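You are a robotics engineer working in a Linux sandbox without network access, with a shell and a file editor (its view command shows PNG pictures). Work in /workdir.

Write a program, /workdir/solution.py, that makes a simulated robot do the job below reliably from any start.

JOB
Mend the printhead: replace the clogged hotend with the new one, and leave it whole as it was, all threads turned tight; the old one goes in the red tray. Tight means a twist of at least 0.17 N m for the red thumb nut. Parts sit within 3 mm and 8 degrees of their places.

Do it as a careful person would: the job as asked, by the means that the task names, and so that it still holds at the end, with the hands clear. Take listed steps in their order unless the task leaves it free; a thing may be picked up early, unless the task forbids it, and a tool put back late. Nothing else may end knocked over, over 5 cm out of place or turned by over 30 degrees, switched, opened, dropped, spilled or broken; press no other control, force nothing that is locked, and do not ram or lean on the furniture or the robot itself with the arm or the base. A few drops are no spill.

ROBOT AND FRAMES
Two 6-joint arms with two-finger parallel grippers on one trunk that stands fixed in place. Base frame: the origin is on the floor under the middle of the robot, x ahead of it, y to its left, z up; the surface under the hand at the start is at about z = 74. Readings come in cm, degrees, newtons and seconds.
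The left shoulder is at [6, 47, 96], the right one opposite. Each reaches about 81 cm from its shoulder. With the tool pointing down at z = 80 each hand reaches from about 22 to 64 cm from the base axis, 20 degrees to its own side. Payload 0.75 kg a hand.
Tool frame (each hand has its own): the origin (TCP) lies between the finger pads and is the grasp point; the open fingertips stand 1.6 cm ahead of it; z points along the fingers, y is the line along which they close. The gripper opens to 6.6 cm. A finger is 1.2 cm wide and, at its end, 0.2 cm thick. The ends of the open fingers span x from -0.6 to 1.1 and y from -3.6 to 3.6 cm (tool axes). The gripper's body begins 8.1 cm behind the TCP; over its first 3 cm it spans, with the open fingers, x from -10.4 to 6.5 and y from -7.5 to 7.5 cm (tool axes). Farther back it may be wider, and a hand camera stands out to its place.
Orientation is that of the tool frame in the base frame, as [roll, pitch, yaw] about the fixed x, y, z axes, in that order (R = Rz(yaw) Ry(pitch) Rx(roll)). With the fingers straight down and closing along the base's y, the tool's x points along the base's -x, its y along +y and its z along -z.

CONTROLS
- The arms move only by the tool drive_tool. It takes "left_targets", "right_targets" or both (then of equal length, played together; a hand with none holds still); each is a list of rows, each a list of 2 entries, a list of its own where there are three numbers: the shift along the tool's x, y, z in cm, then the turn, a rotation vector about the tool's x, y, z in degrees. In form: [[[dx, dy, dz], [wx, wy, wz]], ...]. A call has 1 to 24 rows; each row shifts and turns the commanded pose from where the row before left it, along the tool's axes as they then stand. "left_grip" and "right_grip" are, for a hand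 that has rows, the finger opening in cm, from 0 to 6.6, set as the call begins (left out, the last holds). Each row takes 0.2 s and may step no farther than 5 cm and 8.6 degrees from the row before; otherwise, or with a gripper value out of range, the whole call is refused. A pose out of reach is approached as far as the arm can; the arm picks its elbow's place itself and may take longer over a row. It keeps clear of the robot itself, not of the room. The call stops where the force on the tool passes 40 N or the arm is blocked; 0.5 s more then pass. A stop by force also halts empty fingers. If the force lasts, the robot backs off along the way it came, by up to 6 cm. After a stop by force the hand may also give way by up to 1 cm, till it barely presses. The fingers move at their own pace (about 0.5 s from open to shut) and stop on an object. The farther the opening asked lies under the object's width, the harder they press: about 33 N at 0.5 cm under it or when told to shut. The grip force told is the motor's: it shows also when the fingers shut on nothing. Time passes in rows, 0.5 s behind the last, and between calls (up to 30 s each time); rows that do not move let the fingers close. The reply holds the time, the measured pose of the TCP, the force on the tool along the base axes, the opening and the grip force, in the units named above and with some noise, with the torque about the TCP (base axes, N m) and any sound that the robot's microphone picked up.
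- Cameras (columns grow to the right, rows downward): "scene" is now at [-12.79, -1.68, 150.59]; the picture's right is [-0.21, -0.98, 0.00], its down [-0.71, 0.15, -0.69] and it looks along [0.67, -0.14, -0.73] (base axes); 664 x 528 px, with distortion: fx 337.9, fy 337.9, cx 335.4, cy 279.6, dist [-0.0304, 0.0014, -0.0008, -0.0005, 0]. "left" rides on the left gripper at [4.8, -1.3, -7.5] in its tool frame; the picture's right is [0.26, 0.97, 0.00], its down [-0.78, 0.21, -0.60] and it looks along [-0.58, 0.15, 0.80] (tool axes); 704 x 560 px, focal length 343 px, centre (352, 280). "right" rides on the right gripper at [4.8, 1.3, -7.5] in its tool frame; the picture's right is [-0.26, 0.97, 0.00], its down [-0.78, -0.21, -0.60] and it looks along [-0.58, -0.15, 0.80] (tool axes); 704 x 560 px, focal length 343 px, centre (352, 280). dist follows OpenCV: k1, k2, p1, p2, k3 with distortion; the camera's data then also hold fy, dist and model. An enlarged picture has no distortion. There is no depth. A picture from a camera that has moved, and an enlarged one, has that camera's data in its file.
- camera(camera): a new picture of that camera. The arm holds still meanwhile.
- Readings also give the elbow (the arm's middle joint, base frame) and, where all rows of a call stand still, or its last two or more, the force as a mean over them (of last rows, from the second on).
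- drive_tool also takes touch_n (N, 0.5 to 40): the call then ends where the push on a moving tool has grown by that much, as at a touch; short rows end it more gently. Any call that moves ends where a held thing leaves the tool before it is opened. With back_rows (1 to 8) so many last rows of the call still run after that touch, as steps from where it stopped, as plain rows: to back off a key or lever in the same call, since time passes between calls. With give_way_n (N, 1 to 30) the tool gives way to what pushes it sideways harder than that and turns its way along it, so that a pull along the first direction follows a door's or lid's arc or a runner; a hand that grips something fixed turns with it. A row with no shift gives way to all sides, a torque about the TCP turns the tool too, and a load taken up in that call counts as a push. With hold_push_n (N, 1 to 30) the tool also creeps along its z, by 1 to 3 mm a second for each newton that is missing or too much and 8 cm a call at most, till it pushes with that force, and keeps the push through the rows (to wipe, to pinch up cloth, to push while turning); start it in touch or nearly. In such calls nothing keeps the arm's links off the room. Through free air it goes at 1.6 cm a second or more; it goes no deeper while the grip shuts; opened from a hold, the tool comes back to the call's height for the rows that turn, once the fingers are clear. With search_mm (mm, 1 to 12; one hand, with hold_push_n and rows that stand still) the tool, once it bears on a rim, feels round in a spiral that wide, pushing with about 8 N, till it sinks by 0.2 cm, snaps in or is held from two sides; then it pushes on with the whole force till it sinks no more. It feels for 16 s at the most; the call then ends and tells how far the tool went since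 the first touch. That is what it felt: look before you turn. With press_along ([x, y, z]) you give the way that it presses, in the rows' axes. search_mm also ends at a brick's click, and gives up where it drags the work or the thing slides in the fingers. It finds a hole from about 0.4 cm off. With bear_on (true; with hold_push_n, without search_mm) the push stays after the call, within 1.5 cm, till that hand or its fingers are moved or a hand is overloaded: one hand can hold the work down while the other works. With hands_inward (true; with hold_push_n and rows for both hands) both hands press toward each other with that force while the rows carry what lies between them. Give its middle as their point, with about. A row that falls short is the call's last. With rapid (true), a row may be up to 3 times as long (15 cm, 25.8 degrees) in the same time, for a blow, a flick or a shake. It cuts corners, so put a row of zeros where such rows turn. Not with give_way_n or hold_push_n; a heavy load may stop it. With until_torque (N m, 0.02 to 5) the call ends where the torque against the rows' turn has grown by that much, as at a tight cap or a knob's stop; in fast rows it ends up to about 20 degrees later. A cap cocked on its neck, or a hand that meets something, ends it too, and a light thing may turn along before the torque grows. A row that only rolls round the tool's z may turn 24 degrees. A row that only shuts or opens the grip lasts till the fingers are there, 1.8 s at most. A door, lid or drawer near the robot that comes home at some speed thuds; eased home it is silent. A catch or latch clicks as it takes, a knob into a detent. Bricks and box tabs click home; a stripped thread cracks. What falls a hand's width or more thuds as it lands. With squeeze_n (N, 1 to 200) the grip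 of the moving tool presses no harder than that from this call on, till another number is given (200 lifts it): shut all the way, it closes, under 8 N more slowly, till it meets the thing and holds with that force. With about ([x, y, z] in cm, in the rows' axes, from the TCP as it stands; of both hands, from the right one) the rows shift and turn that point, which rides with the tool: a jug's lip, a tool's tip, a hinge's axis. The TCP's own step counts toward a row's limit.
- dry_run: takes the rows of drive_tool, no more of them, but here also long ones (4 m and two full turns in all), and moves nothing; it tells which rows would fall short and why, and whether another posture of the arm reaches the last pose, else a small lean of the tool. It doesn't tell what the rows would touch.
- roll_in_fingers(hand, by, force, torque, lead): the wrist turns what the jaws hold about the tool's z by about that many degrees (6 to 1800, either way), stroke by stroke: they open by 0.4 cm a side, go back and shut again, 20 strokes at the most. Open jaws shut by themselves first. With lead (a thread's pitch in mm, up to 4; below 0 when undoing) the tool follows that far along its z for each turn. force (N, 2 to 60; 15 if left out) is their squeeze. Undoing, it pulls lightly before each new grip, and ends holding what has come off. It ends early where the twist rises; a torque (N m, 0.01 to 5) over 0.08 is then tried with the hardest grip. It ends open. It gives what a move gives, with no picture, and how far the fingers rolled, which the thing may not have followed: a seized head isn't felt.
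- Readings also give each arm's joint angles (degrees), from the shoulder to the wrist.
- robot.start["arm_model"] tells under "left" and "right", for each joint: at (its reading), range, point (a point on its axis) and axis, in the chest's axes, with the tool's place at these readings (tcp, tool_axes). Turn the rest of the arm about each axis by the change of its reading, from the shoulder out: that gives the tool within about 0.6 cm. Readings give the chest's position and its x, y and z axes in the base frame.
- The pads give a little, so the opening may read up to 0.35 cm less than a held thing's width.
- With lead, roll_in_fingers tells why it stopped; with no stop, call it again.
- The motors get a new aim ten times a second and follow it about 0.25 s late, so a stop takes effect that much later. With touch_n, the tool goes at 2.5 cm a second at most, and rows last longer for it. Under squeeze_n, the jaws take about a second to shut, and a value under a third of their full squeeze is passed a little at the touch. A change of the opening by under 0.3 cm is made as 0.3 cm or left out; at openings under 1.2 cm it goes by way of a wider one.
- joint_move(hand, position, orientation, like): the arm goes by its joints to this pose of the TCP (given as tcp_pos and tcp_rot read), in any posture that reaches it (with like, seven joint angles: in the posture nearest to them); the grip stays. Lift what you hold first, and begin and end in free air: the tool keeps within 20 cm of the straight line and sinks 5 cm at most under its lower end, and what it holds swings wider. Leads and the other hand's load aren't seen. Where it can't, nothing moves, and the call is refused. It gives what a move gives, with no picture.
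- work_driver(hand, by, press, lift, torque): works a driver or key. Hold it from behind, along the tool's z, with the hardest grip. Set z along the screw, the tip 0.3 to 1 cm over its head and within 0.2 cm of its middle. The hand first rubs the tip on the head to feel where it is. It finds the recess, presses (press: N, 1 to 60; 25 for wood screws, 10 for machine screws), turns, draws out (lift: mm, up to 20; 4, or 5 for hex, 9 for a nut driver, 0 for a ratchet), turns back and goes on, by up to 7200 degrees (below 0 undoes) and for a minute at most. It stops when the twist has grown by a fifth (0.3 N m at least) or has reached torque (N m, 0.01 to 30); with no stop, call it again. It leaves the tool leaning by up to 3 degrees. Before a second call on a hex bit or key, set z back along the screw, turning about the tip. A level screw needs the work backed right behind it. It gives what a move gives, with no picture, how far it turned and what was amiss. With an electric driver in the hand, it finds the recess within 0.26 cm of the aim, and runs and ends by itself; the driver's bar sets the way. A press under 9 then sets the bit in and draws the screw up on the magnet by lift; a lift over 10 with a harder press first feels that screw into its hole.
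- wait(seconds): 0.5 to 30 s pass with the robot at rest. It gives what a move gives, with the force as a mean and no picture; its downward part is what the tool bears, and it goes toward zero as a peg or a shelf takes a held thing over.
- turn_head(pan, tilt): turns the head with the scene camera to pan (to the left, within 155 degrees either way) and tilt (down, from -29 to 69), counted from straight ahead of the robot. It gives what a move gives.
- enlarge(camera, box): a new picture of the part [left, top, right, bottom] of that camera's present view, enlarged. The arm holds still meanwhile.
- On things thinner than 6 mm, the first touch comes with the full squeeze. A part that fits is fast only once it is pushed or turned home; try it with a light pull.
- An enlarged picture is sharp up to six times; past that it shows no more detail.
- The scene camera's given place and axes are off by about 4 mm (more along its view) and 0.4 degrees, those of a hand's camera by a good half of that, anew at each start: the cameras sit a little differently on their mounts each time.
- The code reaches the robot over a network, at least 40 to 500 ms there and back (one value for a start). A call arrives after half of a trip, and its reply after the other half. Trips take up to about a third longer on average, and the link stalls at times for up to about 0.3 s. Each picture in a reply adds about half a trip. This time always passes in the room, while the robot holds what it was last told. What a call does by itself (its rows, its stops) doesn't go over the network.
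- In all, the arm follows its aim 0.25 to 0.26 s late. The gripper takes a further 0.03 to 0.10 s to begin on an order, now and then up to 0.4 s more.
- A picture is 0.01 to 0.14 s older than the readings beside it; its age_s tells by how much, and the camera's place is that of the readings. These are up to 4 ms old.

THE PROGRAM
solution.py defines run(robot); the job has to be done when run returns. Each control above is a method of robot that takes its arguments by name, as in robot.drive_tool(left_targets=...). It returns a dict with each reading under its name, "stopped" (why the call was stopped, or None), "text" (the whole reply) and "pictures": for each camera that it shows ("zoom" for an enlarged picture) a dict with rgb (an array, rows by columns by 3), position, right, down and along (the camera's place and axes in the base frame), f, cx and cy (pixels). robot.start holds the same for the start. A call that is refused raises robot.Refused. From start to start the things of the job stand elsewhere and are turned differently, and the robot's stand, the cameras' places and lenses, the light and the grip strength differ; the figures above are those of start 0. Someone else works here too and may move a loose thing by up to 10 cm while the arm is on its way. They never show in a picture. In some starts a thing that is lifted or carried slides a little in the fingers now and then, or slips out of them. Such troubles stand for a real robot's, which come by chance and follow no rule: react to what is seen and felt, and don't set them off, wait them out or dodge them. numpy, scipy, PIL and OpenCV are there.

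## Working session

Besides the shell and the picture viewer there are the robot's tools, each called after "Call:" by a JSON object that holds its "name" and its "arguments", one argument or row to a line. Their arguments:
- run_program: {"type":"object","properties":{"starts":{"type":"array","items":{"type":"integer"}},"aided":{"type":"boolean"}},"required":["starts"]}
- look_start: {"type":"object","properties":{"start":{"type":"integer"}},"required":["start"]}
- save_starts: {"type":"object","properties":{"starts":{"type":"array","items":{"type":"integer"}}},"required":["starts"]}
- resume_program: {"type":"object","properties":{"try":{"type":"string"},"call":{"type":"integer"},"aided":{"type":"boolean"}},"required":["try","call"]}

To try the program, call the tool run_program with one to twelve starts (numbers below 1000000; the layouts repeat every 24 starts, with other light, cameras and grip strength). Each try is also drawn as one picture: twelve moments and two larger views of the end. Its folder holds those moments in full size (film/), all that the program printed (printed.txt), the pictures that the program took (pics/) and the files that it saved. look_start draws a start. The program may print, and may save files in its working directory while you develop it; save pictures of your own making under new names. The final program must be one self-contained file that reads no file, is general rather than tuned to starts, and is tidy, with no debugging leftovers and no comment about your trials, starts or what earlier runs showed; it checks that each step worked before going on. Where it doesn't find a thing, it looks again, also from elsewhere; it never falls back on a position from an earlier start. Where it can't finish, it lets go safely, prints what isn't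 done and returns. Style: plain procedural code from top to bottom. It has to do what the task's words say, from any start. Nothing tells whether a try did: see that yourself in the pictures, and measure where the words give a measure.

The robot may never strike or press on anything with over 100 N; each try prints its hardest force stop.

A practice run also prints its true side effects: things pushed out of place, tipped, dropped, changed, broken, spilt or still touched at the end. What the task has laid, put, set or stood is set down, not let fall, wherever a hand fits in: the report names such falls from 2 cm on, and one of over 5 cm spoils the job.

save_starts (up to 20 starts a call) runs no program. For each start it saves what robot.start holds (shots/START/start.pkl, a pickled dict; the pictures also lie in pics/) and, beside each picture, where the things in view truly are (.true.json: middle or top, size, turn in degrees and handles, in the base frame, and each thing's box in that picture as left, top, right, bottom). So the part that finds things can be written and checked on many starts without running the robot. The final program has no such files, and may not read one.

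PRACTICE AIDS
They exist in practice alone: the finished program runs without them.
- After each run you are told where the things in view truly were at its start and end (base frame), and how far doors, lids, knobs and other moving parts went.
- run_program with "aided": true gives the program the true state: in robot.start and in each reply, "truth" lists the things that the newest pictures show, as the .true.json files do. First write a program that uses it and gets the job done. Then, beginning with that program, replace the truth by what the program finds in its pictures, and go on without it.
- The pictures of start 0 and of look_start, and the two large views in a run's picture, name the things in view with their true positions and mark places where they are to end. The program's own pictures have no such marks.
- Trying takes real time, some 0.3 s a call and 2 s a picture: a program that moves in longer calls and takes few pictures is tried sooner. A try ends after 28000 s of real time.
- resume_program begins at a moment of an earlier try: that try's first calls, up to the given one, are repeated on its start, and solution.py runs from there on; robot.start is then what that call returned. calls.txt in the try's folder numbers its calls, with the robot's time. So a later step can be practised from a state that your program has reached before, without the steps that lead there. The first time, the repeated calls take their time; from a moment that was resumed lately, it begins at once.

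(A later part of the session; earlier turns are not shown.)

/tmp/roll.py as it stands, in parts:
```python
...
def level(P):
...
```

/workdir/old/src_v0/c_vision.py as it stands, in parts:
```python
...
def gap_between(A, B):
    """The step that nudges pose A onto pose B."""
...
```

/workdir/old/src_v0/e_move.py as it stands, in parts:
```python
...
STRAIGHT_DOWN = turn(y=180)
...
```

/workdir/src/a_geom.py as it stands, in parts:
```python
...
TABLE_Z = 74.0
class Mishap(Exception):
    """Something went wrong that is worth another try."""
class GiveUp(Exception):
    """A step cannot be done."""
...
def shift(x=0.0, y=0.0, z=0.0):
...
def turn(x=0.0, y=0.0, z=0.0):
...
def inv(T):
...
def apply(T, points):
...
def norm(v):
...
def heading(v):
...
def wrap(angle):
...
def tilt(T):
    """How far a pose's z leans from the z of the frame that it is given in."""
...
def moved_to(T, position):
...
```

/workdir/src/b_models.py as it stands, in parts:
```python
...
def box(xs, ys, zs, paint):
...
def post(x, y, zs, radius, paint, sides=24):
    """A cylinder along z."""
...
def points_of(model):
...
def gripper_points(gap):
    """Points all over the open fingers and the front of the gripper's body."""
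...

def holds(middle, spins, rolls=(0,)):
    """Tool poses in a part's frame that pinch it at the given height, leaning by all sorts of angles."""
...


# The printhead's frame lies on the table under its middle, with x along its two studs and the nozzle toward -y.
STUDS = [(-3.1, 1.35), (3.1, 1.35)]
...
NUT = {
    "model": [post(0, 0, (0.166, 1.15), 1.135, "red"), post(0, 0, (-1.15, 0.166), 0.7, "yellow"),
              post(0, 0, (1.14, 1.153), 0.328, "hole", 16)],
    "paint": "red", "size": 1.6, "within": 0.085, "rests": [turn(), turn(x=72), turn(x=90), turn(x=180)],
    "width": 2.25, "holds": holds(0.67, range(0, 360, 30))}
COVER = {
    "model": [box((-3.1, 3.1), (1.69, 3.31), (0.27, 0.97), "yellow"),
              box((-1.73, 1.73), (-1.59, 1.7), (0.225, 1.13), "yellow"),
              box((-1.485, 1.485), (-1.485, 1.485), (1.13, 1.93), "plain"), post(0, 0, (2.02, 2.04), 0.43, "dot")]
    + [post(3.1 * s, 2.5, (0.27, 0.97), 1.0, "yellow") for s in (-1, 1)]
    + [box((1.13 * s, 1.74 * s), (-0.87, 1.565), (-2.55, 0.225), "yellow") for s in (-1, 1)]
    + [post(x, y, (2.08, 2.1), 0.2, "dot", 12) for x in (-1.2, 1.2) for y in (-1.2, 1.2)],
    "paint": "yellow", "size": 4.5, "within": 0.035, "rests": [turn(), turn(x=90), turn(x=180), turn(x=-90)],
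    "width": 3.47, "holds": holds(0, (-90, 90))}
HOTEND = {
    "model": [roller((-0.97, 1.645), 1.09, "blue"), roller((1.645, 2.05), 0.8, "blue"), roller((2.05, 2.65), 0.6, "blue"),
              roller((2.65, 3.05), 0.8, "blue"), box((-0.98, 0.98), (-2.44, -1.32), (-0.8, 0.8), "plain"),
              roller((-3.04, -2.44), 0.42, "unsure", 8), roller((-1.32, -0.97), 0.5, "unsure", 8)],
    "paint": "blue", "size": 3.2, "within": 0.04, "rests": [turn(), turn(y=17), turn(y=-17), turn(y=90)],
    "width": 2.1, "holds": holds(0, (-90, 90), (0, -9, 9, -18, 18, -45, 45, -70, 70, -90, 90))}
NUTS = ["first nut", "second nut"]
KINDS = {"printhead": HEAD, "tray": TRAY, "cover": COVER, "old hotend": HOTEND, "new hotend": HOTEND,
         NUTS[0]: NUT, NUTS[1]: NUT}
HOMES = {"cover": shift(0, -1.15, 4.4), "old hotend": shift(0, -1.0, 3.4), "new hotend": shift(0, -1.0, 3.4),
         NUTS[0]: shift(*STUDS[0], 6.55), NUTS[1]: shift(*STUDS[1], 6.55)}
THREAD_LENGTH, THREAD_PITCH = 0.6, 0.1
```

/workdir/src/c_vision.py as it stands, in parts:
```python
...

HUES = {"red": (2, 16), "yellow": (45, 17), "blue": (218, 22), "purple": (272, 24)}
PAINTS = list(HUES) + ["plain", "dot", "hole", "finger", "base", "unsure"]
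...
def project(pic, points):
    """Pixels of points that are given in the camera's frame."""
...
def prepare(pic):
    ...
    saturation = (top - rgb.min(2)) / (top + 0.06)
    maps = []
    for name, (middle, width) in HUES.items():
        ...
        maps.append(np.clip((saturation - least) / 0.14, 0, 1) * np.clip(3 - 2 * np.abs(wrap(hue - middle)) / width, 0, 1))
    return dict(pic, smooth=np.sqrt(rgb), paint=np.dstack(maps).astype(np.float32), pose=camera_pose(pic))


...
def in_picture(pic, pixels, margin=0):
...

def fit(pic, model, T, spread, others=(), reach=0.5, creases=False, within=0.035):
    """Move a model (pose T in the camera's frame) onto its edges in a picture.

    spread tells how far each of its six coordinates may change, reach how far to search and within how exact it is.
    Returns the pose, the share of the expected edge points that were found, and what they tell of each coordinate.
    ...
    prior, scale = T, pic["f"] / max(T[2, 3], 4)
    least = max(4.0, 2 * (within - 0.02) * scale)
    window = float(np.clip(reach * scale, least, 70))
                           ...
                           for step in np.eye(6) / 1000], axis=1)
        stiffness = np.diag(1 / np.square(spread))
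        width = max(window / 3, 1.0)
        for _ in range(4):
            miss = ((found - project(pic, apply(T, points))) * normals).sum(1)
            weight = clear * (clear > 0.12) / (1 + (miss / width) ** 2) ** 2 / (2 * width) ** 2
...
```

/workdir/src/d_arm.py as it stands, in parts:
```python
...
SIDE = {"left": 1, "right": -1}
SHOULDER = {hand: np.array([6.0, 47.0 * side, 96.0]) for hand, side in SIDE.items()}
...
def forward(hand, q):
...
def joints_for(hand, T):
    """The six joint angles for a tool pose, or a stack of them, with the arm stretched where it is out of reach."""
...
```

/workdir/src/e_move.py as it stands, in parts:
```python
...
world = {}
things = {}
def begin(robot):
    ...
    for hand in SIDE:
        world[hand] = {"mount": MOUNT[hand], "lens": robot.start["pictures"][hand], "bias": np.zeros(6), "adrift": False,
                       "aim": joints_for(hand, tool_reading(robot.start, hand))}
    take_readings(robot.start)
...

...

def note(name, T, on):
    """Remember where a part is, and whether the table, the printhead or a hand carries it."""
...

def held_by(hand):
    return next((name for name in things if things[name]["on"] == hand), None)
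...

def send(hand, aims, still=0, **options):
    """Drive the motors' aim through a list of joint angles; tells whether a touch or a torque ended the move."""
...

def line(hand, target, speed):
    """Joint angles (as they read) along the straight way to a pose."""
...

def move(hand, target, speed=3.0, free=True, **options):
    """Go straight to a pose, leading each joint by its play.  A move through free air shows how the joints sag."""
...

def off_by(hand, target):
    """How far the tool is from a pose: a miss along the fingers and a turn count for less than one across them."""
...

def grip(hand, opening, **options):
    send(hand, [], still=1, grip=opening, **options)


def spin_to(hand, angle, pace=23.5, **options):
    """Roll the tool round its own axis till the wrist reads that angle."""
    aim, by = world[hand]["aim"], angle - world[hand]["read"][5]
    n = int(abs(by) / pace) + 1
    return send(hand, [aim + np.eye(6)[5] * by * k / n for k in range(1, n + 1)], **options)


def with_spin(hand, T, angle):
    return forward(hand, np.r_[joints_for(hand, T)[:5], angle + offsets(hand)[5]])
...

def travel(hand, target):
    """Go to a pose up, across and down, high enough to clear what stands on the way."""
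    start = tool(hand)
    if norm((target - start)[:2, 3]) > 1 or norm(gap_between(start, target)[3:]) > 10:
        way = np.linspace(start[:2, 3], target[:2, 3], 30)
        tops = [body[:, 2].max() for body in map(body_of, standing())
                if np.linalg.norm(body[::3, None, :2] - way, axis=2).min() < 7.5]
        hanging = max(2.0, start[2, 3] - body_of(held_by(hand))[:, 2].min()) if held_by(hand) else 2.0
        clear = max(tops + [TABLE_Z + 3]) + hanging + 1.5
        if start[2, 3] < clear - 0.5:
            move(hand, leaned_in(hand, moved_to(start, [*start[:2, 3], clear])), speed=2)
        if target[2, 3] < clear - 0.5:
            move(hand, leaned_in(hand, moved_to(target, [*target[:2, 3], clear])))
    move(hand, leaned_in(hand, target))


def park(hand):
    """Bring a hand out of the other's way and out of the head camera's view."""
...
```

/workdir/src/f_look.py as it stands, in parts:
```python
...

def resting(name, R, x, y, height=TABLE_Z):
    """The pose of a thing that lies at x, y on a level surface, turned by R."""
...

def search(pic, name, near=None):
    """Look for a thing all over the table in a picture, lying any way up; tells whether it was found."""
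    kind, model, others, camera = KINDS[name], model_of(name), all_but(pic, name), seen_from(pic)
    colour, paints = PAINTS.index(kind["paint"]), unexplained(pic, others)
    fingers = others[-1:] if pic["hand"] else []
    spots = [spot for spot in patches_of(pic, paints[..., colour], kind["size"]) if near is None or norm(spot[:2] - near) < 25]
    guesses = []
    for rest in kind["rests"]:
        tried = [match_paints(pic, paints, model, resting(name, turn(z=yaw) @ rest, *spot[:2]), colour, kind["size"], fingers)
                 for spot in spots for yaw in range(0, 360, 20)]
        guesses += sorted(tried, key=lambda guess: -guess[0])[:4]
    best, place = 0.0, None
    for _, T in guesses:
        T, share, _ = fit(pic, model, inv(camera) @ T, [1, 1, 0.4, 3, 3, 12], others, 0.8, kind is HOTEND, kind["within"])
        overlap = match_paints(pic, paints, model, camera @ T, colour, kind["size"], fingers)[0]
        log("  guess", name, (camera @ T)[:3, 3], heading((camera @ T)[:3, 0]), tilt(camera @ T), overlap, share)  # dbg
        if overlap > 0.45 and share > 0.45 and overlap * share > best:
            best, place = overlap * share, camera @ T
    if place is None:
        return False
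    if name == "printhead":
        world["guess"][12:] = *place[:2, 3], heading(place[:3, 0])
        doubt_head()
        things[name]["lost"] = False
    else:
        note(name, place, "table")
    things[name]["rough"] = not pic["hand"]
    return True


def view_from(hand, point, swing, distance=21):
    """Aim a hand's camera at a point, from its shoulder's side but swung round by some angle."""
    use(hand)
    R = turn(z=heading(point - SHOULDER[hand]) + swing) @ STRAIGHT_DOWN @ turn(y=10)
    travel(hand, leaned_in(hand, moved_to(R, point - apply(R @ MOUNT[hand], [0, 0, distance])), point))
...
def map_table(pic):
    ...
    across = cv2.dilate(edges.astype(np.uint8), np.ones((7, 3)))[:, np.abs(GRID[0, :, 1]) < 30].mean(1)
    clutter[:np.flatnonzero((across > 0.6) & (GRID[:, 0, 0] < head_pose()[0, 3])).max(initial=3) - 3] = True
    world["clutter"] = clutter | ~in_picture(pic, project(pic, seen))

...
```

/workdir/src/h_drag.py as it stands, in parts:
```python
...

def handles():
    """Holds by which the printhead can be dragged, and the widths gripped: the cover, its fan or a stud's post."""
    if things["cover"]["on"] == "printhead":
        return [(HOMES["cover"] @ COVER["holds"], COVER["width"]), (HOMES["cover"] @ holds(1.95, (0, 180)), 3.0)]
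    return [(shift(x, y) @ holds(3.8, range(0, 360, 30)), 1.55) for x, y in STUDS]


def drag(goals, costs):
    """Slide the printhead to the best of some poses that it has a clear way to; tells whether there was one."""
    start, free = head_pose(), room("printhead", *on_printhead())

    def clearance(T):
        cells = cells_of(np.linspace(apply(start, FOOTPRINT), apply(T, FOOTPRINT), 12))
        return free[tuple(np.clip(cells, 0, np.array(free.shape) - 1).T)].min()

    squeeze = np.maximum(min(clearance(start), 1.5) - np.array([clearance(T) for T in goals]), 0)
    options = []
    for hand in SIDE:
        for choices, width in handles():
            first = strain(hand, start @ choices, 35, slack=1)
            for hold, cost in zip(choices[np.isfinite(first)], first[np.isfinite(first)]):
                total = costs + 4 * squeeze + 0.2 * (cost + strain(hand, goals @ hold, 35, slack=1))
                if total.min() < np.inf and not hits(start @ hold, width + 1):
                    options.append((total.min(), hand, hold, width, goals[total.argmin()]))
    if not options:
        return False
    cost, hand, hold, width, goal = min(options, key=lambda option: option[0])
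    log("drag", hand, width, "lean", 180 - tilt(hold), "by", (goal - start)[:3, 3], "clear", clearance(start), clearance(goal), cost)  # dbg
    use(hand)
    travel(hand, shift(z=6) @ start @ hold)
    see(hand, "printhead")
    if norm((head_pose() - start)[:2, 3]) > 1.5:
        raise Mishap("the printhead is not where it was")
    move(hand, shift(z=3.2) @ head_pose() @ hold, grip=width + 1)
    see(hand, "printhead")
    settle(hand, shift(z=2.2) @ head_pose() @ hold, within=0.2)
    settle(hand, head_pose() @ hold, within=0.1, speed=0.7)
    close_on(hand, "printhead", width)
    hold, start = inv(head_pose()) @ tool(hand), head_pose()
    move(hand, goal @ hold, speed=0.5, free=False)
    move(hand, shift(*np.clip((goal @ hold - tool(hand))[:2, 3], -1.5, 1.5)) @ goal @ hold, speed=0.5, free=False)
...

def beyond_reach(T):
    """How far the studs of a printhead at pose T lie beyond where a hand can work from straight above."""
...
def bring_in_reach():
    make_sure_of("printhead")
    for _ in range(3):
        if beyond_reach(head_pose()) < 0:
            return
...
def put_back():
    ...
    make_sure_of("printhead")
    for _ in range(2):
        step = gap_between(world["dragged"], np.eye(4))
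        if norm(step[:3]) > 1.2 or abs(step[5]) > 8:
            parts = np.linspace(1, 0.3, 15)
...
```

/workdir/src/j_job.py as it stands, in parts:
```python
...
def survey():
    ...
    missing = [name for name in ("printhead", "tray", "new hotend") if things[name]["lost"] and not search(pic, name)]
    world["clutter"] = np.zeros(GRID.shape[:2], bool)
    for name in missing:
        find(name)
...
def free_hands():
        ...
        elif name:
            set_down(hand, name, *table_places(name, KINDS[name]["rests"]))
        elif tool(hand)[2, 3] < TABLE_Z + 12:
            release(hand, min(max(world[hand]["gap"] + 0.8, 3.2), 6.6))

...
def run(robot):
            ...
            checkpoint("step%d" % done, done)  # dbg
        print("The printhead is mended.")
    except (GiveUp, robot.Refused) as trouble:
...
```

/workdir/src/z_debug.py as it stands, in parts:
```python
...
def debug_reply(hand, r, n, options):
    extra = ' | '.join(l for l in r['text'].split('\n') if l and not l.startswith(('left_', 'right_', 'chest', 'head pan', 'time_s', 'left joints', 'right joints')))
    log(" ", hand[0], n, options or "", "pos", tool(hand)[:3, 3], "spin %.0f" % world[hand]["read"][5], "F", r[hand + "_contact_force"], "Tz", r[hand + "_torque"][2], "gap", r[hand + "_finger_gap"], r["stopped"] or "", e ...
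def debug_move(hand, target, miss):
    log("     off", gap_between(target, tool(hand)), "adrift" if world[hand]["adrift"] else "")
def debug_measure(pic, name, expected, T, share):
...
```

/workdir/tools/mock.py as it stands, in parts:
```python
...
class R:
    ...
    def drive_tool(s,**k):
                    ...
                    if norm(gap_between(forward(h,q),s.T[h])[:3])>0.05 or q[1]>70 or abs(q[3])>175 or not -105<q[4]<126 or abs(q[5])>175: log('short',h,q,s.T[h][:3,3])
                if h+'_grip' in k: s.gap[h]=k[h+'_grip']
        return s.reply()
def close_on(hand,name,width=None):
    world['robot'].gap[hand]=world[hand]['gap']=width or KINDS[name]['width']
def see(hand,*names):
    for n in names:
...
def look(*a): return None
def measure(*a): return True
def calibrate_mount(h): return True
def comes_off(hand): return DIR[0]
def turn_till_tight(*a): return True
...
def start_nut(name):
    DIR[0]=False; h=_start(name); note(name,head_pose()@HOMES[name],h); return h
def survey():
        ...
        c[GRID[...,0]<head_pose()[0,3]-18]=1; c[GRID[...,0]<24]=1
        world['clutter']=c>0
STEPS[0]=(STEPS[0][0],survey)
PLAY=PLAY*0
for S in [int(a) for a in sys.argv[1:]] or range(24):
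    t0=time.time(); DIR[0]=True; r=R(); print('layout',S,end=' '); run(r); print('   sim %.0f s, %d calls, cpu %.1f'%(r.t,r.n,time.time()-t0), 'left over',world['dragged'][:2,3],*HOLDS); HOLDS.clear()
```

```bash
cd /workdir && cp -r src old/src_019 && cat > /tmp/edit3.py <<'EOF'
exec(open('/workdir/tools/ed.py').read())
# ---- models
between('b_models.py','def holds(','# The printhead','''def touches(model, points, margin):
    return any(((points @ part["planes"][:, :3].T + part["planes"][:, 3]).max(1) < margin).any() for part in model)


def holds(pinch, width, spins, rolls=(0,), depth=0.57, price=0, most_lean=180):
    """Tool poses in a part's frame that pinch it at a point, leaning by all sorts of angles."""
    leans = {s * a for a in (0, 8, 16, 24, 32, *range(42, 181, 10)) for s in (-1, 1) if a <= most_lean}
    return [{"pose": shift(*pinch) @ turn(y=roll) @ turn(z=spin) @ STRAIGHT_DOWN @ turn(y=lean) @ shift(z=depth - 1.72),
             "width": width, "price": price} for roll in rolls for spin in spins for lean in sorted(leans)]


def hotend_holds(roll):
    """Holds for a hotend that is rolled by some angle; only shallow ones can lean far to its side."""
    return (holds((0, 0, 0), 2.1, (-90, 90), np.array([0, -9, 9, -18, 18]) - roll, most_lean=52)
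            + holds((0, 0, 0), 2.1, (-90, 90), np.array([-30, 30]) - roll, 0.25, 4, most_lean=32))


def lying_on(*sides):
    """Turns that bring each of some directions in a part's frame downward."""
    return [turn(*Rotation.align_vectors([[0, 0, -1]], [side])[0].as_rotvec(degrees=True)) for side in sides]


''')
sub('b_models.py','''"width": 2.25, "holds": holds(0.67, range(0, 360, 30))}''','''"holds": holds((0, 0, 0.67), 2.25, range(0, 360, 30))}''')
between('b_models.py','''    "paint": "yellow", "size": 4.5''','HOTEND = {','''    "paint": "yellow", "size": 4.5, "within": 0.035,
    "rests": [turn(x=angle) for angle in (0, -55, -92, -152, 180, 89, 76)]
    + lying_on((0.84, -0.53, -0.1), (-0.84, -0.53, -0.1), (0.77, 0, -0.64), (-0.77, 0, -0.64))}
COVER["holds"] = [hold for hold in holds((0, 0, 0), 3.47, (-90, 90)) + holds((0, 0, 1.95), 3.0, (0, 180), price=5)
                  + [hold for x in (-3.1, 3.1) for hold in holds((x, 2.5, 0.62), 0.7, (-90, 90), [90], price=8)]
                  if not touches(COVER["model"], apply(hold["pose"], gripper_points(hold["width"] + 1)), 0.2)]
''')
sub('b_models.py','box((1.13 * s, 1.74 * s)','box((1.35 * s, 1.74 * s)')
between('b_models.py','''    "paint": "blue", "size": 3.2''','NUTS = ','''    "paint": "blue", "size": 3.2, "within": 0.04, "rests": [turn(y=roll) for roll in (0, 17, -17, 30, -30, 90)],
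    "holds": hotend_holds(0)}
''')
# ---- vision
sub('c_vision.py','''HUES = {"red": (2, 16), "yellow": (45, 17), "blue": (218, 22), "purple": (272, 24)}''',
'''HUES = {"red": (3, 13, 0.22), "yellow": (45, 12, 0.28), "blue": (221, 22, 0.22), "purple": (272, 24, 0.12)}''')
between('c_vision.py','    maps = []','    return dict(pic, smooth','''    maps = [np.clip((saturation - least) / 0.14, 0, 1) * np.clip(3 - 2 * np.abs(wrap(hue - middle)) / width, 0, 1)
            for middle, width, least in HUES.values()]
''')
sub('c_vision.py','''    spread tells how far each of its six coordinates may change, reach''','''    spread tells how far each of its six coordinates may change (along axes, if they are not its own), reach''')
sub('c_vision.py','def fit(pic, model, T, spread, others=(), reach=0.5, creases=False, within=0.035):','def fit(pic, model, T, spread, others=(), reach=0.5, creases=False, within=0.035, axes=np.eye(3)):')
sub('c_vision.py','''        stiffness = np.diag(1 / np.square(spread))\n''','')
sub('c_vision.py','''    least = max(4.0, 2 *''','''    axes = np.kron(np.eye(2), axes)
    stiffness = axes.T @ np.diag(1 / np.square(spread)) @ axes
    least = max(4.0, 2 *''')
# ---- moving
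sub('e_move.py','''"bias": np.zeros(6), "adrift": False,
                       "aim": joints_for(hand, tool_reading(robot.start, hand))}''','''"width": 0.0,
                       "aim": joints_for(hand, tool_reading(robot.start, hand)), "sag": np.zeros(6), "play": PLAY.copy(),
                       "spread": np.array([np.diag([1.0, (0.05 + 0.4 * play) ** 2]) for play in PLAY])}''')
between('e_move.py','def note(','def held_by','''def level(T):
    """The pose that a hotend at pose T would have if it were not rolled about its axis."""
    return T @ turn(y=np.degrees(np.arctan2(T[2, 0], T[2, 2])))


def note(name, T, on):
    """Remember where a part is, and whether the table, the printhead or a hand carries it."""
    if on not in SIDE and name in NUTS:
        T = shift(*T[:3, 3]) @ (turn() if tilt(T) < 10 else turn(z=heading(T[:3, 2]) + 90) @ turn(x=tilt(T)))
    if on not in SIDE and KINDS[name] is HOTEND and T[2, 2] < 0:
        T = T @ turn(y=180)
    if name == "tray":
        T = shift(*T[:2, 3], TABLE_Z) @ turn(z=heading(T[:3, 0]))
    things[name].update(on=on, pose=inv(frame_of(on)) @ T, lost=False)


''')
between('e_move.py','def send(','def line(','''def send(hand, aims, wait=False, **options):
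    """Drive the motors' aim through a list of joint angles, if asked to after the fingers have moved."""
    arm = world[hand]
    steps = [arm["aim"]] * (1 + wait)
    for q in aims:
        step = gap_between(forward(hand, steps[-1]), forward(hand, q))
        pieces = 1 if (q[:5] == steps[-1][:5]).all() else int(max(norm(step[:3]) / 4.6, norm(step[3:]) / 8.2)) + 1
        steps += list(np.linspace(steps[-1], q, pieces + 1)[1:])
    rows = [gap_between(forward(hand, p), forward(hand, q)).reshape(2, 3).tolist() for p, q in zip(steps, steps[1:])]
    if "grip" in options:
        options[hand + "_grip"] = float(options.pop("grip"))
    for first in range(0, len(rows), 24):
        reply = take_readings(world["robot"].drive_tool(**{hand + "_targets": rows[first:first + 24]}, **options))
        debug_reply(hand, reply, len(rows), options)  # dbg
        if reply["stopped"]:
            arm["aim"] = arm["read"] - (0 if "measured" in reply["text"] else arm["sag"])
            arm["spread"][:, 0, 0] += 0.3
            break
        arm["aim"] = steps[min(first + 24, len(rows))]
    name = held_by(hand)
    if name and arm["gap"] < max(arm["width"] - 0.7, 0.25):
        lose(name)
        raise Mishap(f"the {name} slipped out of the fingers")
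    if reply["stopped"] and "until_torque" not in options:
        raise Mishap(f"the {hand} arm was stopped: {reply['stopped']}")


def ease_off(hand):
    send(hand, [world[hand]["read"] - world[hand]["sag"]])


''')
between('e_move.py','def move(','def off_by','''def learn_from_miss(arm, way, miss, distance):
    """Kalman update of each moved joint's sag and play from how far it missed its goal."""
    arm["spread"][:, 0, 0] += np.square((0.1 + 0.05 * distance) * (0.15 + 0.5 * PLAY))
    arm["spread"][:, 1, 1] += np.square(0.03 * PLAY)
    for j in np.flatnonzero(way):
        slope, spread = np.array([1, -way[j]]), arm["spread"][j]
        gain = spread @ slope / (slope @ spread @ slope + (0.03 + 0.15 * PLAY[j]) ** 2)
        arm["sag"][j] += gain[0] * miss[j]
        arm["play"][j] = np.clip(arm["play"][j] + gain[1] * miss[j], 0, 0.3 + 2 * PLAY[j])
        spread -= np.outer(gain, slope @ spread)


def move(hand, target, speed=3.0, free=True, **options):
    """Go straight to a pose, leading each joint by its play.  A move through free air must get there."""
    arm = world[hand]
    before, distance = arm["read"].copy(), norm(gap_between(tool(hand), target) * [1, 1, 1, 0.2, 0.2, 0.1])
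    path = line(hand, target, speed)
    aims, aim, last, way = [], arm["aim"], before, np.zeros(6)
    for q in path:
        go = np.abs(q - last) > LEAST_STEP
        way = np.where(go, np.sign(q - last), way)
        lead = way * arm["play"] - arm["sag"]
        if not aims and len(path) > 1:
            aims.append(np.where(go, before + lead, aim))
        aim, last = np.where(way != 0, q + lead, aim), np.where(go, q, last)
        aims.append(aim)
    send(hand, aims, **options)
    debug_move(hand, target, way, arm["read"] - path[-1], distance, free)  # dbg
    if free and norm((target - tool(hand))[:3, 3]) > 1.3 + 0.12 * distance:
        ease_off(hand)
        raise Mishap(f"the {hand} hand met something")
    if free:
        learn_from_miss(arm, way, arm["read"] - path[-1], distance)


''')
between('e_move.py','def grip(','def with_spin','''def grip(hand, opening, **options):
    send(hand, [], wait=True, grip=opening, **options)


def spin_to(hand, angle, **options):
    """Roll the tool round its own axis till the wrist reads that angle."""
    aim, by = world[hand]["aim"], angle - world[hand]["read"][5]
    n = int(abs(by) / 23.5) + 1
    send(hand, [aim + np.eye(6)[5] * by * k / n for k in range(1, n + 1)], "grip" in options, **options)


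''')
between('e_move.py','def travel(','def park','''def travel(hand, target):
    """Go to a pose up, across and down, high enough to clear what stands on the way; empty fingers open wide."""
    start, fingers = tool(hand), {} if held_by(hand) else {"grip": 6.6}
    if norm((target - start)[:2, 3]) > 1 or norm(gap_between(start, target)[3:]) > 10:
        way = np.linspace(start[:2, 3], target[:2, 3], 30)
        tops = [body[:, 2].max() for body in map(body_of, standing())
                if np.linalg.norm(body[::3, None, :2] - way, axis=2).min() < 7.5]
        hanging = max(2.0, start[2, 3] - body_of(held_by(hand))[:, 2].min()) if held_by(hand) else 2.0
        clear = max(tops + [TABLE_Z + 3.5]) + hanging + 1.5
        if start[2, 3] < clear - 0.5:
            move(hand, leaned_in(hand, moved_to(start, [*start[:2, 3], clear])), speed=2)
        if target[2, 3] < clear - 0.5:
            move(hand, leaned_in(hand, moved_to(target, [*target[:2, 3], clear])), **fingers)
    move(hand, leaned_in(hand, target), **fingers)


''')
sub('z_debug.py','''def debug_move(hand, target, miss):
    log("     off", gap_between(target, tool(hand)), "adrift" if world[hand]["adrift"] else "")''','''def debug_move(hand, target, way, miss, distance, free):
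    a = world[hand]
    log("     off", gap_between(target, tool(hand)), "" if free else "pressing", "play", a["play"], "sag", a["sag"])
    pickle.dump((hand, way, miss, distance, free, a["play"].copy(), a["sag"].copy(), a["read"].copy()), open("moves.pkl", "ab"))''')
sub('z_debug.py','''"gap", r[hand + "_finger_gap"],''','''"gap", r[hand + "_finger_gap"], "%.0fN" % r[hand + "_grip_force"],''')
# ---- looking
between('f_look.py','def measure(','def resting','''def fit_roll(pic, name, T):
    """Only the heater block's edges tell how a hotend is rolled, so all rolls are tried; the known one is favoured."""
    others = all_but(pic, name)
    fits = [fit(pic, HOTEND["model"], T @ turn(y=roll), [0.3, 0.3, 0.3, 3, 4, 3], others, 0.12, True, HOTEND["within"])
            for roll in range(-90, 90, 10)]
    return max(fits, key=lambda f: f[1] - 0.0003 * norm(gap_between(T, f[0])[3:]))


def measure(pic, name, reach=0.5):
    """Refine a thing's place from a picture of a hand's camera; tells whether it was there."""
    expected = inv(seen_from(pic)) @ place_of(name)
    starts = [(expected, reach * factor, 0.8) for factor in (0.3, 1, 3)]
    if things[name]["on"] in SIDE:
        pinch = inv(world[pic["hand"]]["mount"]) @ shift(z=1.15)
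        starts += [(pinch @ shift(z=slide) @ turn(y=swing) @ inv(pinch) @ expected, reach, 0.62)
                   for swing in (0, 15, -15, 30, -30, 50, -50, 75, -75) for slide in (0, 0.5)]
    T, share, information = expected, 0.0, None
    for start, far, enough in starts:
        if share < enough:
            T, share, information = max((T, share, information), fit_thing(pic, name, start, far), key=lambda f: f[1])
    if KINDS[name] is HOTEND and 0.3 < share < 0.88:
        T, share, information = max((T, share + 0.02, information), fit_roll(pic, name, T), key=lambda f: f[1])
    if KINDS[name] is HOTEND and things[name]["on"] == "printhead":
        T = with_depth_of(T, inv(seen_from(pic)) @ head_pose() @ HOMES[name], 0.15)
    elif KINDS[name] is HOTEND and things[name]["on"] in SIDE:
        T = with_depth_of(T, expected, 0.05)
    debug_measure(pic, name, expected, T, share)  # dbg
    if share < 0.5:
        return False
    if name == "printhead":
        learn_from_head(pic["hand"], T, information)
    else:
        note(name, seen_from(pic) @ T, things[name]["on"])
    return True


''')
between('f_look.py','def search(','def view_from','''def search(pic, name, near=None):
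    """Look for a thing all over the table in a picture, lying any way up; tells whether it was found."""
    kind, model, others, camera = KINDS[name], model_of(name), all_but(pic, name), seen_from(pic)
    colour, paints = PAINTS.index(kind["paint"]), unexplained(pic, others)
    spots = [spot for spot in patches_of(pic, paints[..., colour], kind["size"]) if near is None or norm(spot[:2] - near) < 25]
    fingers = others[-1:] if pic["hand"] else []
    guesses = [head_pose() @ HOMES[name]] if name in HOMES and near is not None else []
    for rest in kind["rests"]:
        yaws = range(0, 360, 360 if kind is NUT and abs(rest[2, 2]) > 0.9 else 20)
        tried = [match_paints(pic, paints, model, resting(name, turn(z=yaw) @ rest, *spot[:2]), colour, kind["size"], fingers)
                 for spot in spots for yaw in yaws]
        guesses += [T for overlap, T in sorted(tried, key=lambda guess: -guess[0])[:3] if overlap > 0.3]
    spread = [1, 1, 1, 5, 5, 12] if pic["hand"] else [1, 1, 0.4, 3, 3, 12]
    best, place = 0.0, None
    for guess in guesses:
        T, share, _ = fit(pic, model, inv(camera) @ guess, spread, others, 0.8, kind is HOTEND, kind["within"], guess[:3, :3])
        overlap = match_paints(pic, paints, model, camera @ T, colour, kind["size"], others)[0]
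        log("  guess", name, (camera @ T)[:3, 3], heading((camera @ T)[:3, 0]), tilt(camera @ T), overlap, share)  # dbg
        if overlap > 0.45 and share > (0.45 if pic["hand"] or kind["size"] > 5 else 0.25) and overlap * share > best:
            best, place = overlap * share, camera @ T
    if place is None:
        return False
    if name == "printhead":
        world["guess"][12:] = *place[:2, 3], heading(place[:3, 0])
        doubt_head()
        things[name]["lost"] = False
    else:
        on_top = name in HOMES and not things["printhead"]["lost"] and (abs((inv(head_pose()) @ place)[:2, 3]) < [6.5, 5.8]).all()
        note(name, place, "printhead" if on_top else "table")
    things[name]["rough"] = not pic["hand"]
    return True


''')
sub('f_look.py','''    clutter[:np.flatnonzero((across > 0.6) & (GRID[:, 0, 0] < head_pose()[0, 3])).max(initial=3) - 3] = True
    world["clutter"] = clutter | ~in_picture(pic, project(pic, seen))''','''    edge = np.flatnonzero((across > 0.6) & (GRID[:, 0, 0] < head_pose()[0, 3])).max(initial=3) - 3
    clutter[:edge] = True
    world.update(clutter=clutter | ~in_picture(pic, project(pic, seen)), edge=GRID[edge, 0, 0])''')
EOF
python3 /tmp/edit3.py
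cat > src/g_carry.py <<'EOF'


# ---------------------------------------------------------------- choosing holds and places

GENTLE, HARDEST = 22, 200
GRIPPER_CORNERS = gripper_points(3.2)[ConvexHull(gripper_points(3.2)).vertices]


def strain(hand, poses, most_lean=58, slack=0):
    """How awkward each of some tool poses is; infinite where the arm cannot work so."""
    lean = 180 - tilt(poses)
    lowest = (poses[:, 2, :3] @ GRIPPER_CORNERS.T).min(1) + poses[:, 2, 3] - TABLE_Z
    costs = np.where((lean < most_lean + 3 * slack) & (lowest > -0.12 - 0.1 * slack), (lean / 12) ** 2 + (lowest < 0.1), np.inf)
    able = np.isfinite(costs)
    if able.any():
        _, shoulder, elbow, roll, pitch, spin = (joints_for(hand, poses[able]) - offsets(hand)).T
        fine = ((shoulder < 66 + slack) & (elbow > 42 - 2 * slack) & (elbow < 150) & (abs(roll) < 100)
                & (abs(pitch - 68) < 52 + slack) & (abs(spin) < 168 + 2 * slack))
        costs[able] += np.where(fine, np.maximum(52 - elbow, 0) / 10 + (spin / 150) ** 2, np.inf)
    return costs


def hits(T, width, *but, margin=0.2):
    """Whether the gripper, opened for some width, would meet anything at pose T."""
    points = apply(T, gripper_points(width + 1))
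    return any(touches(KINDS[name]["model"], apply(inv(place_of(name)), points), margin) for name in standing(*but))


def table_places(name, rests=(np.eye(4),)):
    """Poses at which a part can be laid on the table, and what speaks against each."""
    free, spots = room(name)[::10, ::10], GRID[::10, ::10, :2]
    need = max(KINDS[name]["size"] + 1.6, 4.3)
    reach = np.min([np.linalg.norm(spots - shoulder[:2], axis=2) for shoulder in SHOULDER.values()], axis=0)
    costs = (np.linalg.norm(spots - place_of(name)[:2, 3], axis=2) / 10 + np.maximum(need + 1 - free, 0) * 1.5
             + np.maximum(world["edge"] + 12 - spots[..., 0], 0) * 0.3)
    usable = (free > need - 1) & (reach < 61) & (reach > 28)
    if not usable.any():
        raise GiveUp(f"there is no room for the {name}")
    best = np.argsort(costs[usable])[:70]
    lying = np.array([resting(name, turn(z=yaw) @ rest, 0, 0) for rest in rests for yaw in range(0, 360, 30)])
    return np.concatenate([shift(*spot) @ lying for spot in spots[usable][best]]), np.repeat(costs[usable][best], len(lying))


def tray_places(name):
    """Poses at which the old hotend lies well inside the tray."""
    poses = [resting(name, turn(z=yaw) @ turn(y=roll), x, y, 0.4)
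             for x in (-2.5, 0, 2.5) for y in (-1.2, 0, 1.2) for yaw in range(0, 360, 15) for roll in (0, 90, 180, 270)]
    poses = np.array([T for T in poses if (np.abs(apply(T, points_of(HOTEND["model"]))[:, :2]) < [5.2, 3.7]).all()])
    return place_of("tray") @ poses, np.linalg.norm(poses[:, :2, 3], axis=1) / 5


def home_places(name):
    """Poses at which a part is in its place on the printhead."""
    turns = ([turn(z=yaw) for yaw in range(0, 360, 30)] if name in NUTS
             else [turn()] if name == "cover" else [turn(), turn(y=180)])
    return head_pose() @ HOMES[name] @ np.array(turns), np.zeros(len(turns))


def best_hold(name, goals, costs, most_lean=58):
    """The hand and hold that suit a part both where it lies and at one of its goals, or None."""
    here, choices, options = place_of(name), KINDS[name]["holds"], []
    if KINDS[name] is HOTEND:
        choices = choices + hotend_holds(gap_between(level(here), here)[4])
    lowered = shift(z=TABLE_Z - body_of(name)[:, 2].min()) if things[name]["on"] == "table" else np.eye(4)
    for hand in SIDE:
        first = strain(hand, lowered @ here @ np.array([hold["pose"] for hold in choices]))
        for k in np.flatnonzero(np.isfinite(first)):
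            total = first[k] + choices[k]["price"] + costs + strain(hand, goals @ choices[k]["pose"], most_lean)
            options.append((total.min(), hand, k, total.argmin()))
    for cost, hand, k, j in sorted(options):
        pose, width = choices[k]["pose"], choices[k]["width"]
        if cost < np.inf and not hits(here @ pose, width, margin=0.12) and not hits(goals[j] @ pose, width, name):
            log("hold", name, hand, width, cost, "lean", 180 - tilt(here @ pose), 180 - tilt(goals[j] @ pose), goals[j][:3, 3], "tilt", tilt(here), tilt(goals[j]))  # dbg
            return hand, choices[k]
    return None


def onward_costs(name, stops, goals, costs, most_lean):
    """What it costs to take a part from each of some stops to one of its goals."""
    best = np.full(len(stops), np.inf)
    goals, costs = goals[np.isfinite(costs)], costs[np.isfinite(costs)]
    for hand in SIDE:
        for hold in KINDS[name]["holds"]:
            last = (costs + strain(hand, goals @ hold["pose"], most_lean)).min(initial=np.inf)
            if last < np.inf:
                best = np.minimum(best, last + hold["price"] + strain(hand, stops @ hold["pose"]))
    return best


def plan(name, places, most_lean):
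    """The hand and hold for a part, and where to lay it down on the way if no hold suits both ends."""
    goals, costs = places(name)
    choice = best_hold(name, goals, costs, most_lean)
    if choice:
        return *choice, None
    stops, prices = table_places(name, KINDS[name]["rests"])
    for hop in range(3):
        goals, costs = stops, prices + onward_costs(name, stops, goals, costs, 58 if hop else most_lean)
        choice = best_hold(name, goals, costs)
        if choice:
            return *choice, (goals, costs)
    lose(name)
    raise Mishap(f"no hand can take the {name} to its place")


def best_goal(hand, name, goals, costs):
    """The goal that suits the way in which a hand holds a part."""
    tools = goals @ inv(things[name]["pose"])
    total = costs + np.minimum(strain(hand, tools), strain(hand, tools, slack=3) + 3)
    for j in np.argsort(total)[:min(np.isfinite(total).sum(), 100)]:
        if not hits(tools[j], world[hand]["width"], margin=-0.1):
            return goals[j]
    raise Mishap(f"the {name} cannot be put in place as it is held")


# ---------------------------------------------------------------- carrying

def with_printhead(name):
    return ("printhead", name) if things[name]["on"] == "printhead" and name != "printhead" else (name,)


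def rise(hand, by, speed=1.0):
    move(hand, leaned_in(hand, shift(z=by) @ tool(hand)), speed=speed)


def check_grip(hand, name):
    if abs(world[hand]["gap"] - world[hand]["width"]) > 0.45:
        raise Mishap(f"the fingers missed the {name}")


def hover(hand, name, hold):
    """Look at a thing from behind a hold; tells whether it lies as was thought."""
    use(hand)
    planned = place_of(name)
    travel(hand, planned @ hold["pose"] @ shift(z=-6))
    see(hand, *with_printhead(name))
    step = gap_between(planned, place_of(name))
    return norm(step[:3]) < 1 and norm(step[3:]) < 7


def take_hold(hand, name, hold):
    """Bring the open fingers round a thing and close them."""
    world[hand]["width"] = hold["width"]
    move(hand, place_of(name) @ hold["pose"] @ shift(z=-3), grip=hold["width"] + 1)
    see(hand, *with_printhead(name))
    settle(hand, place_of(name) @ hold["pose"] @ shift(z=-2.2), within=0.2)
    settle(hand, place_of(name) @ hold["pose"], within=0.08, tries=4, speed=0.7)
    grip(hand, 0, squeeze_n=GENTLE)
    check_grip(hand, name)


def pick_up(hand, name, hold):
    take_hold(hand, name, hold)
    note(name, place_of(name), hand)
    start = tool(hand)
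    move(hand, shift(z=1.0) @ start, speed=0.5, free=False)
    move(hand, shift(z=3.2) @ start, speed=0.7)
    see(hand, name)


def release(hand):
    """Ease off the push, open the fingers and draw them back."""
    ease_off(hand)
    grip(hand, min(max(world[hand]["width"] + 1, world[hand]["gap"]), 6.6))
    move(hand, leaned_in(hand, tool(hand) @ shift(z=-3.5)), speed=1.0)


def let_go(hand, name, on):
    note(name, place_of(name), on)
    release(hand)


def set_down(hand, name, goals, costs):
    """Lay a held part on the table or in the tray."""
    goal = best_goal(hand, name, goals, costs)
    travel(hand, shift(z=3.2) @ goal @ inv(things[name]["pose"]))
    held = things[name]["pose"]
    seen = measure(look(hand, body_of(name), 0.9), name)
    if norm(gap_between(held, things[name]["pose"])[3:]) > 8:
        goal = best_goal(hand, name, goals, costs)
        travel(hand, shift(z=3.2) @ goal @ inv(things[name]["pose"]))
    target = goal @ inv(things[name]["pose"])
    move(hand, shift(z=1.4) @ target, speed=1.0, free=seen)
    move(hand, shift(z=-0.4) @ target, speed=0.45, free=False)
    log("set down at", (tool(hand) - target)[:3, 3])  # dbg
    if seen and tool(hand)[2, 3] > target[2, 3] + 1.2:
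        cv2.circle(world["clutter"].view(np.uint8), cells_of(goal[:3, 3])[::-1].tolist(), int(5 / CELL), 1, -1)
        raise Mishap(f"something lies under the {name}")
    let_go(hand, name, "table")
    see(hand, name)


def fetch(name, places, most_lean=58):
    """Pick a part up with a hold that suits one of its places; returns the hand."""
    make_sure_of(name)
    for _ in range(10):
        hand, hold, stop = plan(name, places, most_lean)
        if hover(hand, name, hold):
            pick_up(hand, name, hold)
            if stop is None:
                return hand
            set_down(hand, name, *stop)
    raise Mishap(f"the {name} could not be taken the right way")


def miss_of(name):
    """The step from a part's place on the printhead to where it is, without turns that make no difference."""
    step = min((gap_between(goal, place_of(name)) for goal in home_places(name)[0]), key=lambda step: norm(step[3:]))
    off = apply(inv(head_pose() @ HOMES[name]), place_of(name)[:3, 3])
    return np.r_[off, step[3:5], 0 if name in NUTS else step[5]]


def seated(name):
    miss = miss_of(name)
    return name in standing() and norm(miss[:3]) < 0.24 and norm(miss[3:]) < 6.5


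def line_up(hand, name, target_for, height):
    """Hold a part at some height over its place, and correct by sight till it is right above it."""
    for _ in range(3):
        settle(hand, shift(z=height) @ target_for(), speed=1.0)
        see(hand, "printhead", name)
        if off_by(hand, shift(z=height) @ target_for()) < 0.1:
            break


def mount(name):
    """Put the new hotend or the cover in its place."""
    make_sure_of("printhead")
    make_sure_of(name)
    if seated(name):
        return
    hand = fetch(name, home_places)

    def target():
        return best_goal(hand, name, *home_places(name)) @ inv(things[name]["pose"])

    travel(hand, shift(z=5.5) @ target())
    see(hand, "printhead", name)
    checkpoint("over " + name)  # dbg
    for _ in range(4):
        line_up(hand, name, target, 2.0)
        move(hand, shift(z=0.8) @ target(), speed=0.3, free=False)
        move(hand, shift(z=-0.4) @ target(), speed=0.3, free=False)
        see(hand, "printhead", name)
        if norm(miss_of(name)[:3]) < 0.3:
            break
        move(hand, shift(z=2.0) @ tool(hand), speed=0.5, free=False)
    else:
        raise Mishap(f"the {name} does not go into its place")
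    let_go(hand, name, "printhead")
    see(hand, "printhead", name)
    if not seated(name):
        raise Mishap(f"the {name} does not sit right")


def lay_aside(name):
    """Take a part off the printhead and stand it on the table."""
    make_sure_of(name)
    if things[name]["on"] != "table":
        set_down(fetch(name, table_places), name, *table_places(name))


def in_tray(name):
    return (np.abs(apply(inv(place_of("tray")), body_of(name))) < [6.7, 5.2, 3.4]).all()


def scrap(name):
    """Lay the old hotend in the tray."""
    make_sure_of("tray")
    hand = fetch(name, tray_places)
    travel(hand, shift(z=4.2) @ best_goal(hand, name, *tray_places(name)) @ inv(things[name]["pose"]))
    see(hand, "tray", name)
    set_down(hand, name, *tray_places(name))
    if not in_tray(name):
        raise Mishap(f"the {name} is not inside the tray")
EOF
cat > /tmp/edit4.py <<'EOF'
exec(open('/workdir/tools/ed.py').read())
between('h_drag.py','def handles','def beyond_reach','''def handles():
    """Holds by which the printhead can be dragged: the cover's body, its fan or, with the cover off, a stud's post."""
    if seated("cover"):
        return [dict(hold, pose=HOMES["cover"] @ hold["pose"]) for hold in COVER["holds"] if hold["width"] > 2]
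    return [hold for x, y in STUDS for hold in holds((x, y, 3.8), 1.55, range(0, 360, 30), most_lean=32)]


def drag(goals, costs):
    """Slide the printhead to the best of some poses that it has a clear way to; tells whether there was one."""
    start, free = head_pose(), room("printhead", *on_printhead())

    def clearance(T):
        cells = cells_of(np.linspace(apply(start, FOOTPRINT), apply(T, FOOTPRINT), 12))
        return free[tuple(np.clip(cells, 0, np.array(free.shape) - 1).T)].min()

    costs = costs + 4 * np.maximum(min(clearance(start), 1.5) - np.array([clearance(T) for T in goals]), 0)
    options = []
    for hand in SIDE:
        for hold in handles():
            first = strain(hand, (start @ hold["pose"])[None], 35, slack=1)[0]
            if first < np.inf and not hits(start @ hold["pose"], hold["width"]):
                total = costs + 0.2 * (first + strain(hand, goals @ hold["pose"], 35, slack=1))
                options.append((total.min(), hand, hold, goals[total.argmin()]))
    cost, hand, hold, goal = min(options, key=lambda option: option[0], default=[np.inf] * 4)
    if cost == np.inf:
        return False
    log("drag", hand, hold["width"], "lean", 180 - tilt(hold["pose"]), "by", (goal - start)[:3, 3], "clear", clearance(start), clearance(goal), cost)  # dbg
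    if not hover(hand, "printhead", hold):
        return True
    take_hold(hand, "printhead", hold)
    start = head_pose()
    grasp = inv(start) @ tool(hand)
    lag = np.zeros(2)
    for _ in range(3):
        move(hand, shift(*lag) @ goal @ grasp, speed=0.5, free=False)
        short = (goal @ grasp - tool(hand))[:2, 3]
        lag = np.clip(lag + 0.8 * short, -2.5, 2.5)
        if norm(short) < 0.6:
            break
    reached = tool(hand) @ inv(grasp)
    world["guess"][12:] = *reached[:2, 3], heading(reached[:3, 0])
    world["dragged"] = world["dragged"] @ inv(start) @ head_pose()
    doubt_head()
    release(hand)
    see(hand, "printhead")
    return True


''')
sub('h_drag.py','''    for _ in range(3):
        if beyond_reach(head_pose()) < 0:''','''    for _ in range(4):
        if beyond_reach(head_pose()) < 0:''')
sub('h_drag.py','''    for _ in range(2):
        step = gap''','''    for _ in range(3):
        step = gap''')
sub('h_drag.py','norm(step[:3]) > 1.2 or','norm(step[:3]) > 1.5 or')
sub('j_job.py','''    world["clutter"] = np.zeros(GRID.shape[:2], bool)\n''','')
sub('j_job.py','''            release(hand, min(max(world[hand]["gap"] + 0.8, 3.2), 6.6))''','''            release(hand)''')
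sub('j_job.py','''            set_down(hand, name, *table_places(name, KINDS[name]["rests"]))''','''            move(hand, leaned_in(hand, shift(z=2) @ tool(hand)), speed=0.7, free=False)
            set_down(hand, name, *table_places(name, KINDS[name]["rests"]))''')
EOF
python3 /tmp/edit4.py
cat > src/i_nuts.py <<'EOF'


# ---------------------------------------------------------------- the nuts

STROKE = 163
NUT_WIDTH = 2.25
NUT_HOLD = shift(z=1.82) @ STRAIGHT_DOWN
PER_STROKE = 2 * STROKE / 360 * THREAD_PITCH
TIGHT, TWIST_PER_DEGREE = 0.27, 0.011


def on_stud(hand, name, height, spin):
    """The tool's pose for a nut that stands at some height over its seat."""
    return with_spin(hand, head_pose() @ HOMES[name] @ shift(z=height) @ NUT_HOLD, spin)


def sits_on_stud(name):
    miss = miss_of(name)
    return norm(miss[:2]) < 0.3 and abs(miss[2]) < THREAD_LENGTH + 0.3 and norm(miss[3:]) < 8


def come_over_nut(name, way):
    """Bring a hand over a nut on its stud, wound up for a stroke that does it up (way 1) or undoes it (-1)."""
    hand = nearest_hand(place_of(name)[:3, 3])
    first = way * STROKE * SIDE[hand]
    use(hand)
    travel(hand, on_stud(hand, name, 4.5, world[hand]["read"][5]))
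    spin_to(hand, first, grip=NUT_WIDTH + 1)
    see(hand, "printhead", name)
    if beyond_reach(head_pose()) > 1:
        raise Mishap("the printhead is out of reach")
    settle(hand, on_stud(hand, name, miss_of(name)[2] + 2, first), within=0.2)
    world[hand]["width"] = NUT_WIDTH
    return hand


def wind_up(hand, name, spin):
    """Let go of a nut, roll the wrist back and centre the open fingers on it anew; returns its height over its seat."""
    if abs(world[hand]["read"][5] - spin) > 5 or world[hand]["gap"] < NUT_WIDTH + 0.4:
        spin_to(hand, spin, grip=NUT_WIDTH + 0.7)
    see(hand, "printhead", name)
    if not sits_on_stud(name):
        raise Mishap(f"the {name} is not on its stud")
    settle(hand, on_stud(hand, name, miss_of(name)[2], spin), within=0.1, tries=4, speed=0.7)
    return miss_of(name)[2]


def comes_off(hand, name):
    """Pull lightly at a gripped nut; if it stays, it is left to its thread."""
    start = tool(hand)
    note(name, place_of(name), hand)
    for pull in (0.9, 1.5):
        move(hand, shift(z=pull) @ start, speed=0.4, free=False)
        risen = tool(hand)[2, 3] - start[2, 3]
        log("pull", risen)  # dbg
        if risen > 0.6:
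            return True
        if risen < 0.12:
            break
    move(hand, shift(z=-0.1) @ start, speed=0.5, free=False)
    ease_off(hand)
    note(name, place_of(name), "printhead")
    return False


def unscrew(name):
    """Take a nut off its stud and stand it on the table."""
    bring_in_reach()
    make_sure_of(name)
    if not sits_on_stud(name):
        return lay_aside(name)
    hand = come_over_nut(name, -1)
    last, height = STROKE * SIDE[hand], 0.0
    for _ in range(12):
        height = max(height, wind_up(hand, name, -last) - 0.1) + PER_STROKE
        spin_to(hand, last, grip=0, squeeze_n=HARDEST)
        check_grip(hand, name)
        if height > THREAD_LENGTH - 0.03 and comes_off(hand, name):
            break
    else:
        raise Mishap(f"the {name} does not come off")
    rise(hand, 1.5, speed=0.7)
    checkpoint("off " + name)  # dbg
    set_down(hand, name, *table_places(name))


def start_nut(name):
    """Set a nut on its stud and turn it till the thread has caught; returns the hand."""
    hand = fetch(name, home_places, most_lean=3)
    first = STROKE * SIDE[hand]

    def offset():
        return apply(things[name]["pose"], [0, 0, -1.15]) - apply(inv(NUT_HOLD), [0, 0, -1.15])

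    def target():
        if norm(offset()[:2]) > 0.25 or abs(offset()[2]) > 0.5 or tilt(things[name]["pose"]) < 174:
            raise Mishap(f"the {name} has shifted in the fingers")
        return on_stud(hand, name, THREAD_LENGTH, first) @ shift(*-offset())

    travel(hand, on_stud(hand, name, 3.2, world[hand]["read"][5]))
    for _ in range(4):
        spin_to(hand, first)
        see(hand, "printhead", name)
        line_up(hand, name, target, 0.7)
        log("in hand", offset(), 180 - tilt(things[name]["pose"]))  # dbg
        checkpoint("over " + name)  # dbg
        move(hand, shift(z=-0.45) @ target(), speed=0.3, free=False)
        log("bears at", miss_of(name))  # dbg
        spin_to(hand, -first, until_torque=0.2)
        if not comes_off(hand, name):
            return hand
    raise Mishap(f"the {name} does not catch its thread")


def turn_till_tight(hand, last, idle):
    """Turn a nut on in short steps up to the stroke's end, watching the twist; tells whether it came tight.

    idle gathers the twists felt so far, most of which show only the wrist's own friction.
    """
    twists, loaded = [TIGHT - 0.05], 0
    while abs(last - world[hand]["read"][5]) > 4:
        step = min(np.clip((TIGHT + 0.04 - twists[-1]) / TWIST_PER_DEGREE, 5, 23), abs(last - world[hand]["read"][5]))
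        spin_to(hand, world[hand]["read"][5] + np.sign(last) * step)
        idle.append(world[hand]["twist"])
        twists.append(idle[-1] - np.clip(np.median(idle), 0, 0.1))
        loaded = loaded + 1 if twists[-1] > 0.13 else 0
        if twists[-1] > TIGHT or loaded > 3:
            log("twists", np.array(twists[-4:]))  # dbg
            return twists[-1] > TIGHT or np.mean(twists[-3:]) > 0.21
    return False


def screw_on(name):
    """Put a nut on its stud and turn it tight."""
    bring_in_reach()
    make_sure_of(name)
    if sits_on_stud(name):
        hand, height = come_over_nut(name, 1), miss_of(name)[2]
    else:
        hand, height = start_nut(name), THREAD_LENGTH - PER_STROKE
    first, idle = STROKE * SIDE[hand], [0.0]
    for _ in range(12):
        height += 0.3 * (wind_up(hand, name, first) - height)
        log("height", height)  # dbg
        if height > PER_STROKE + 0.09:
            spin_to(hand, -first, grip=0, squeeze_n=HARDEST, until_torque=0.2)
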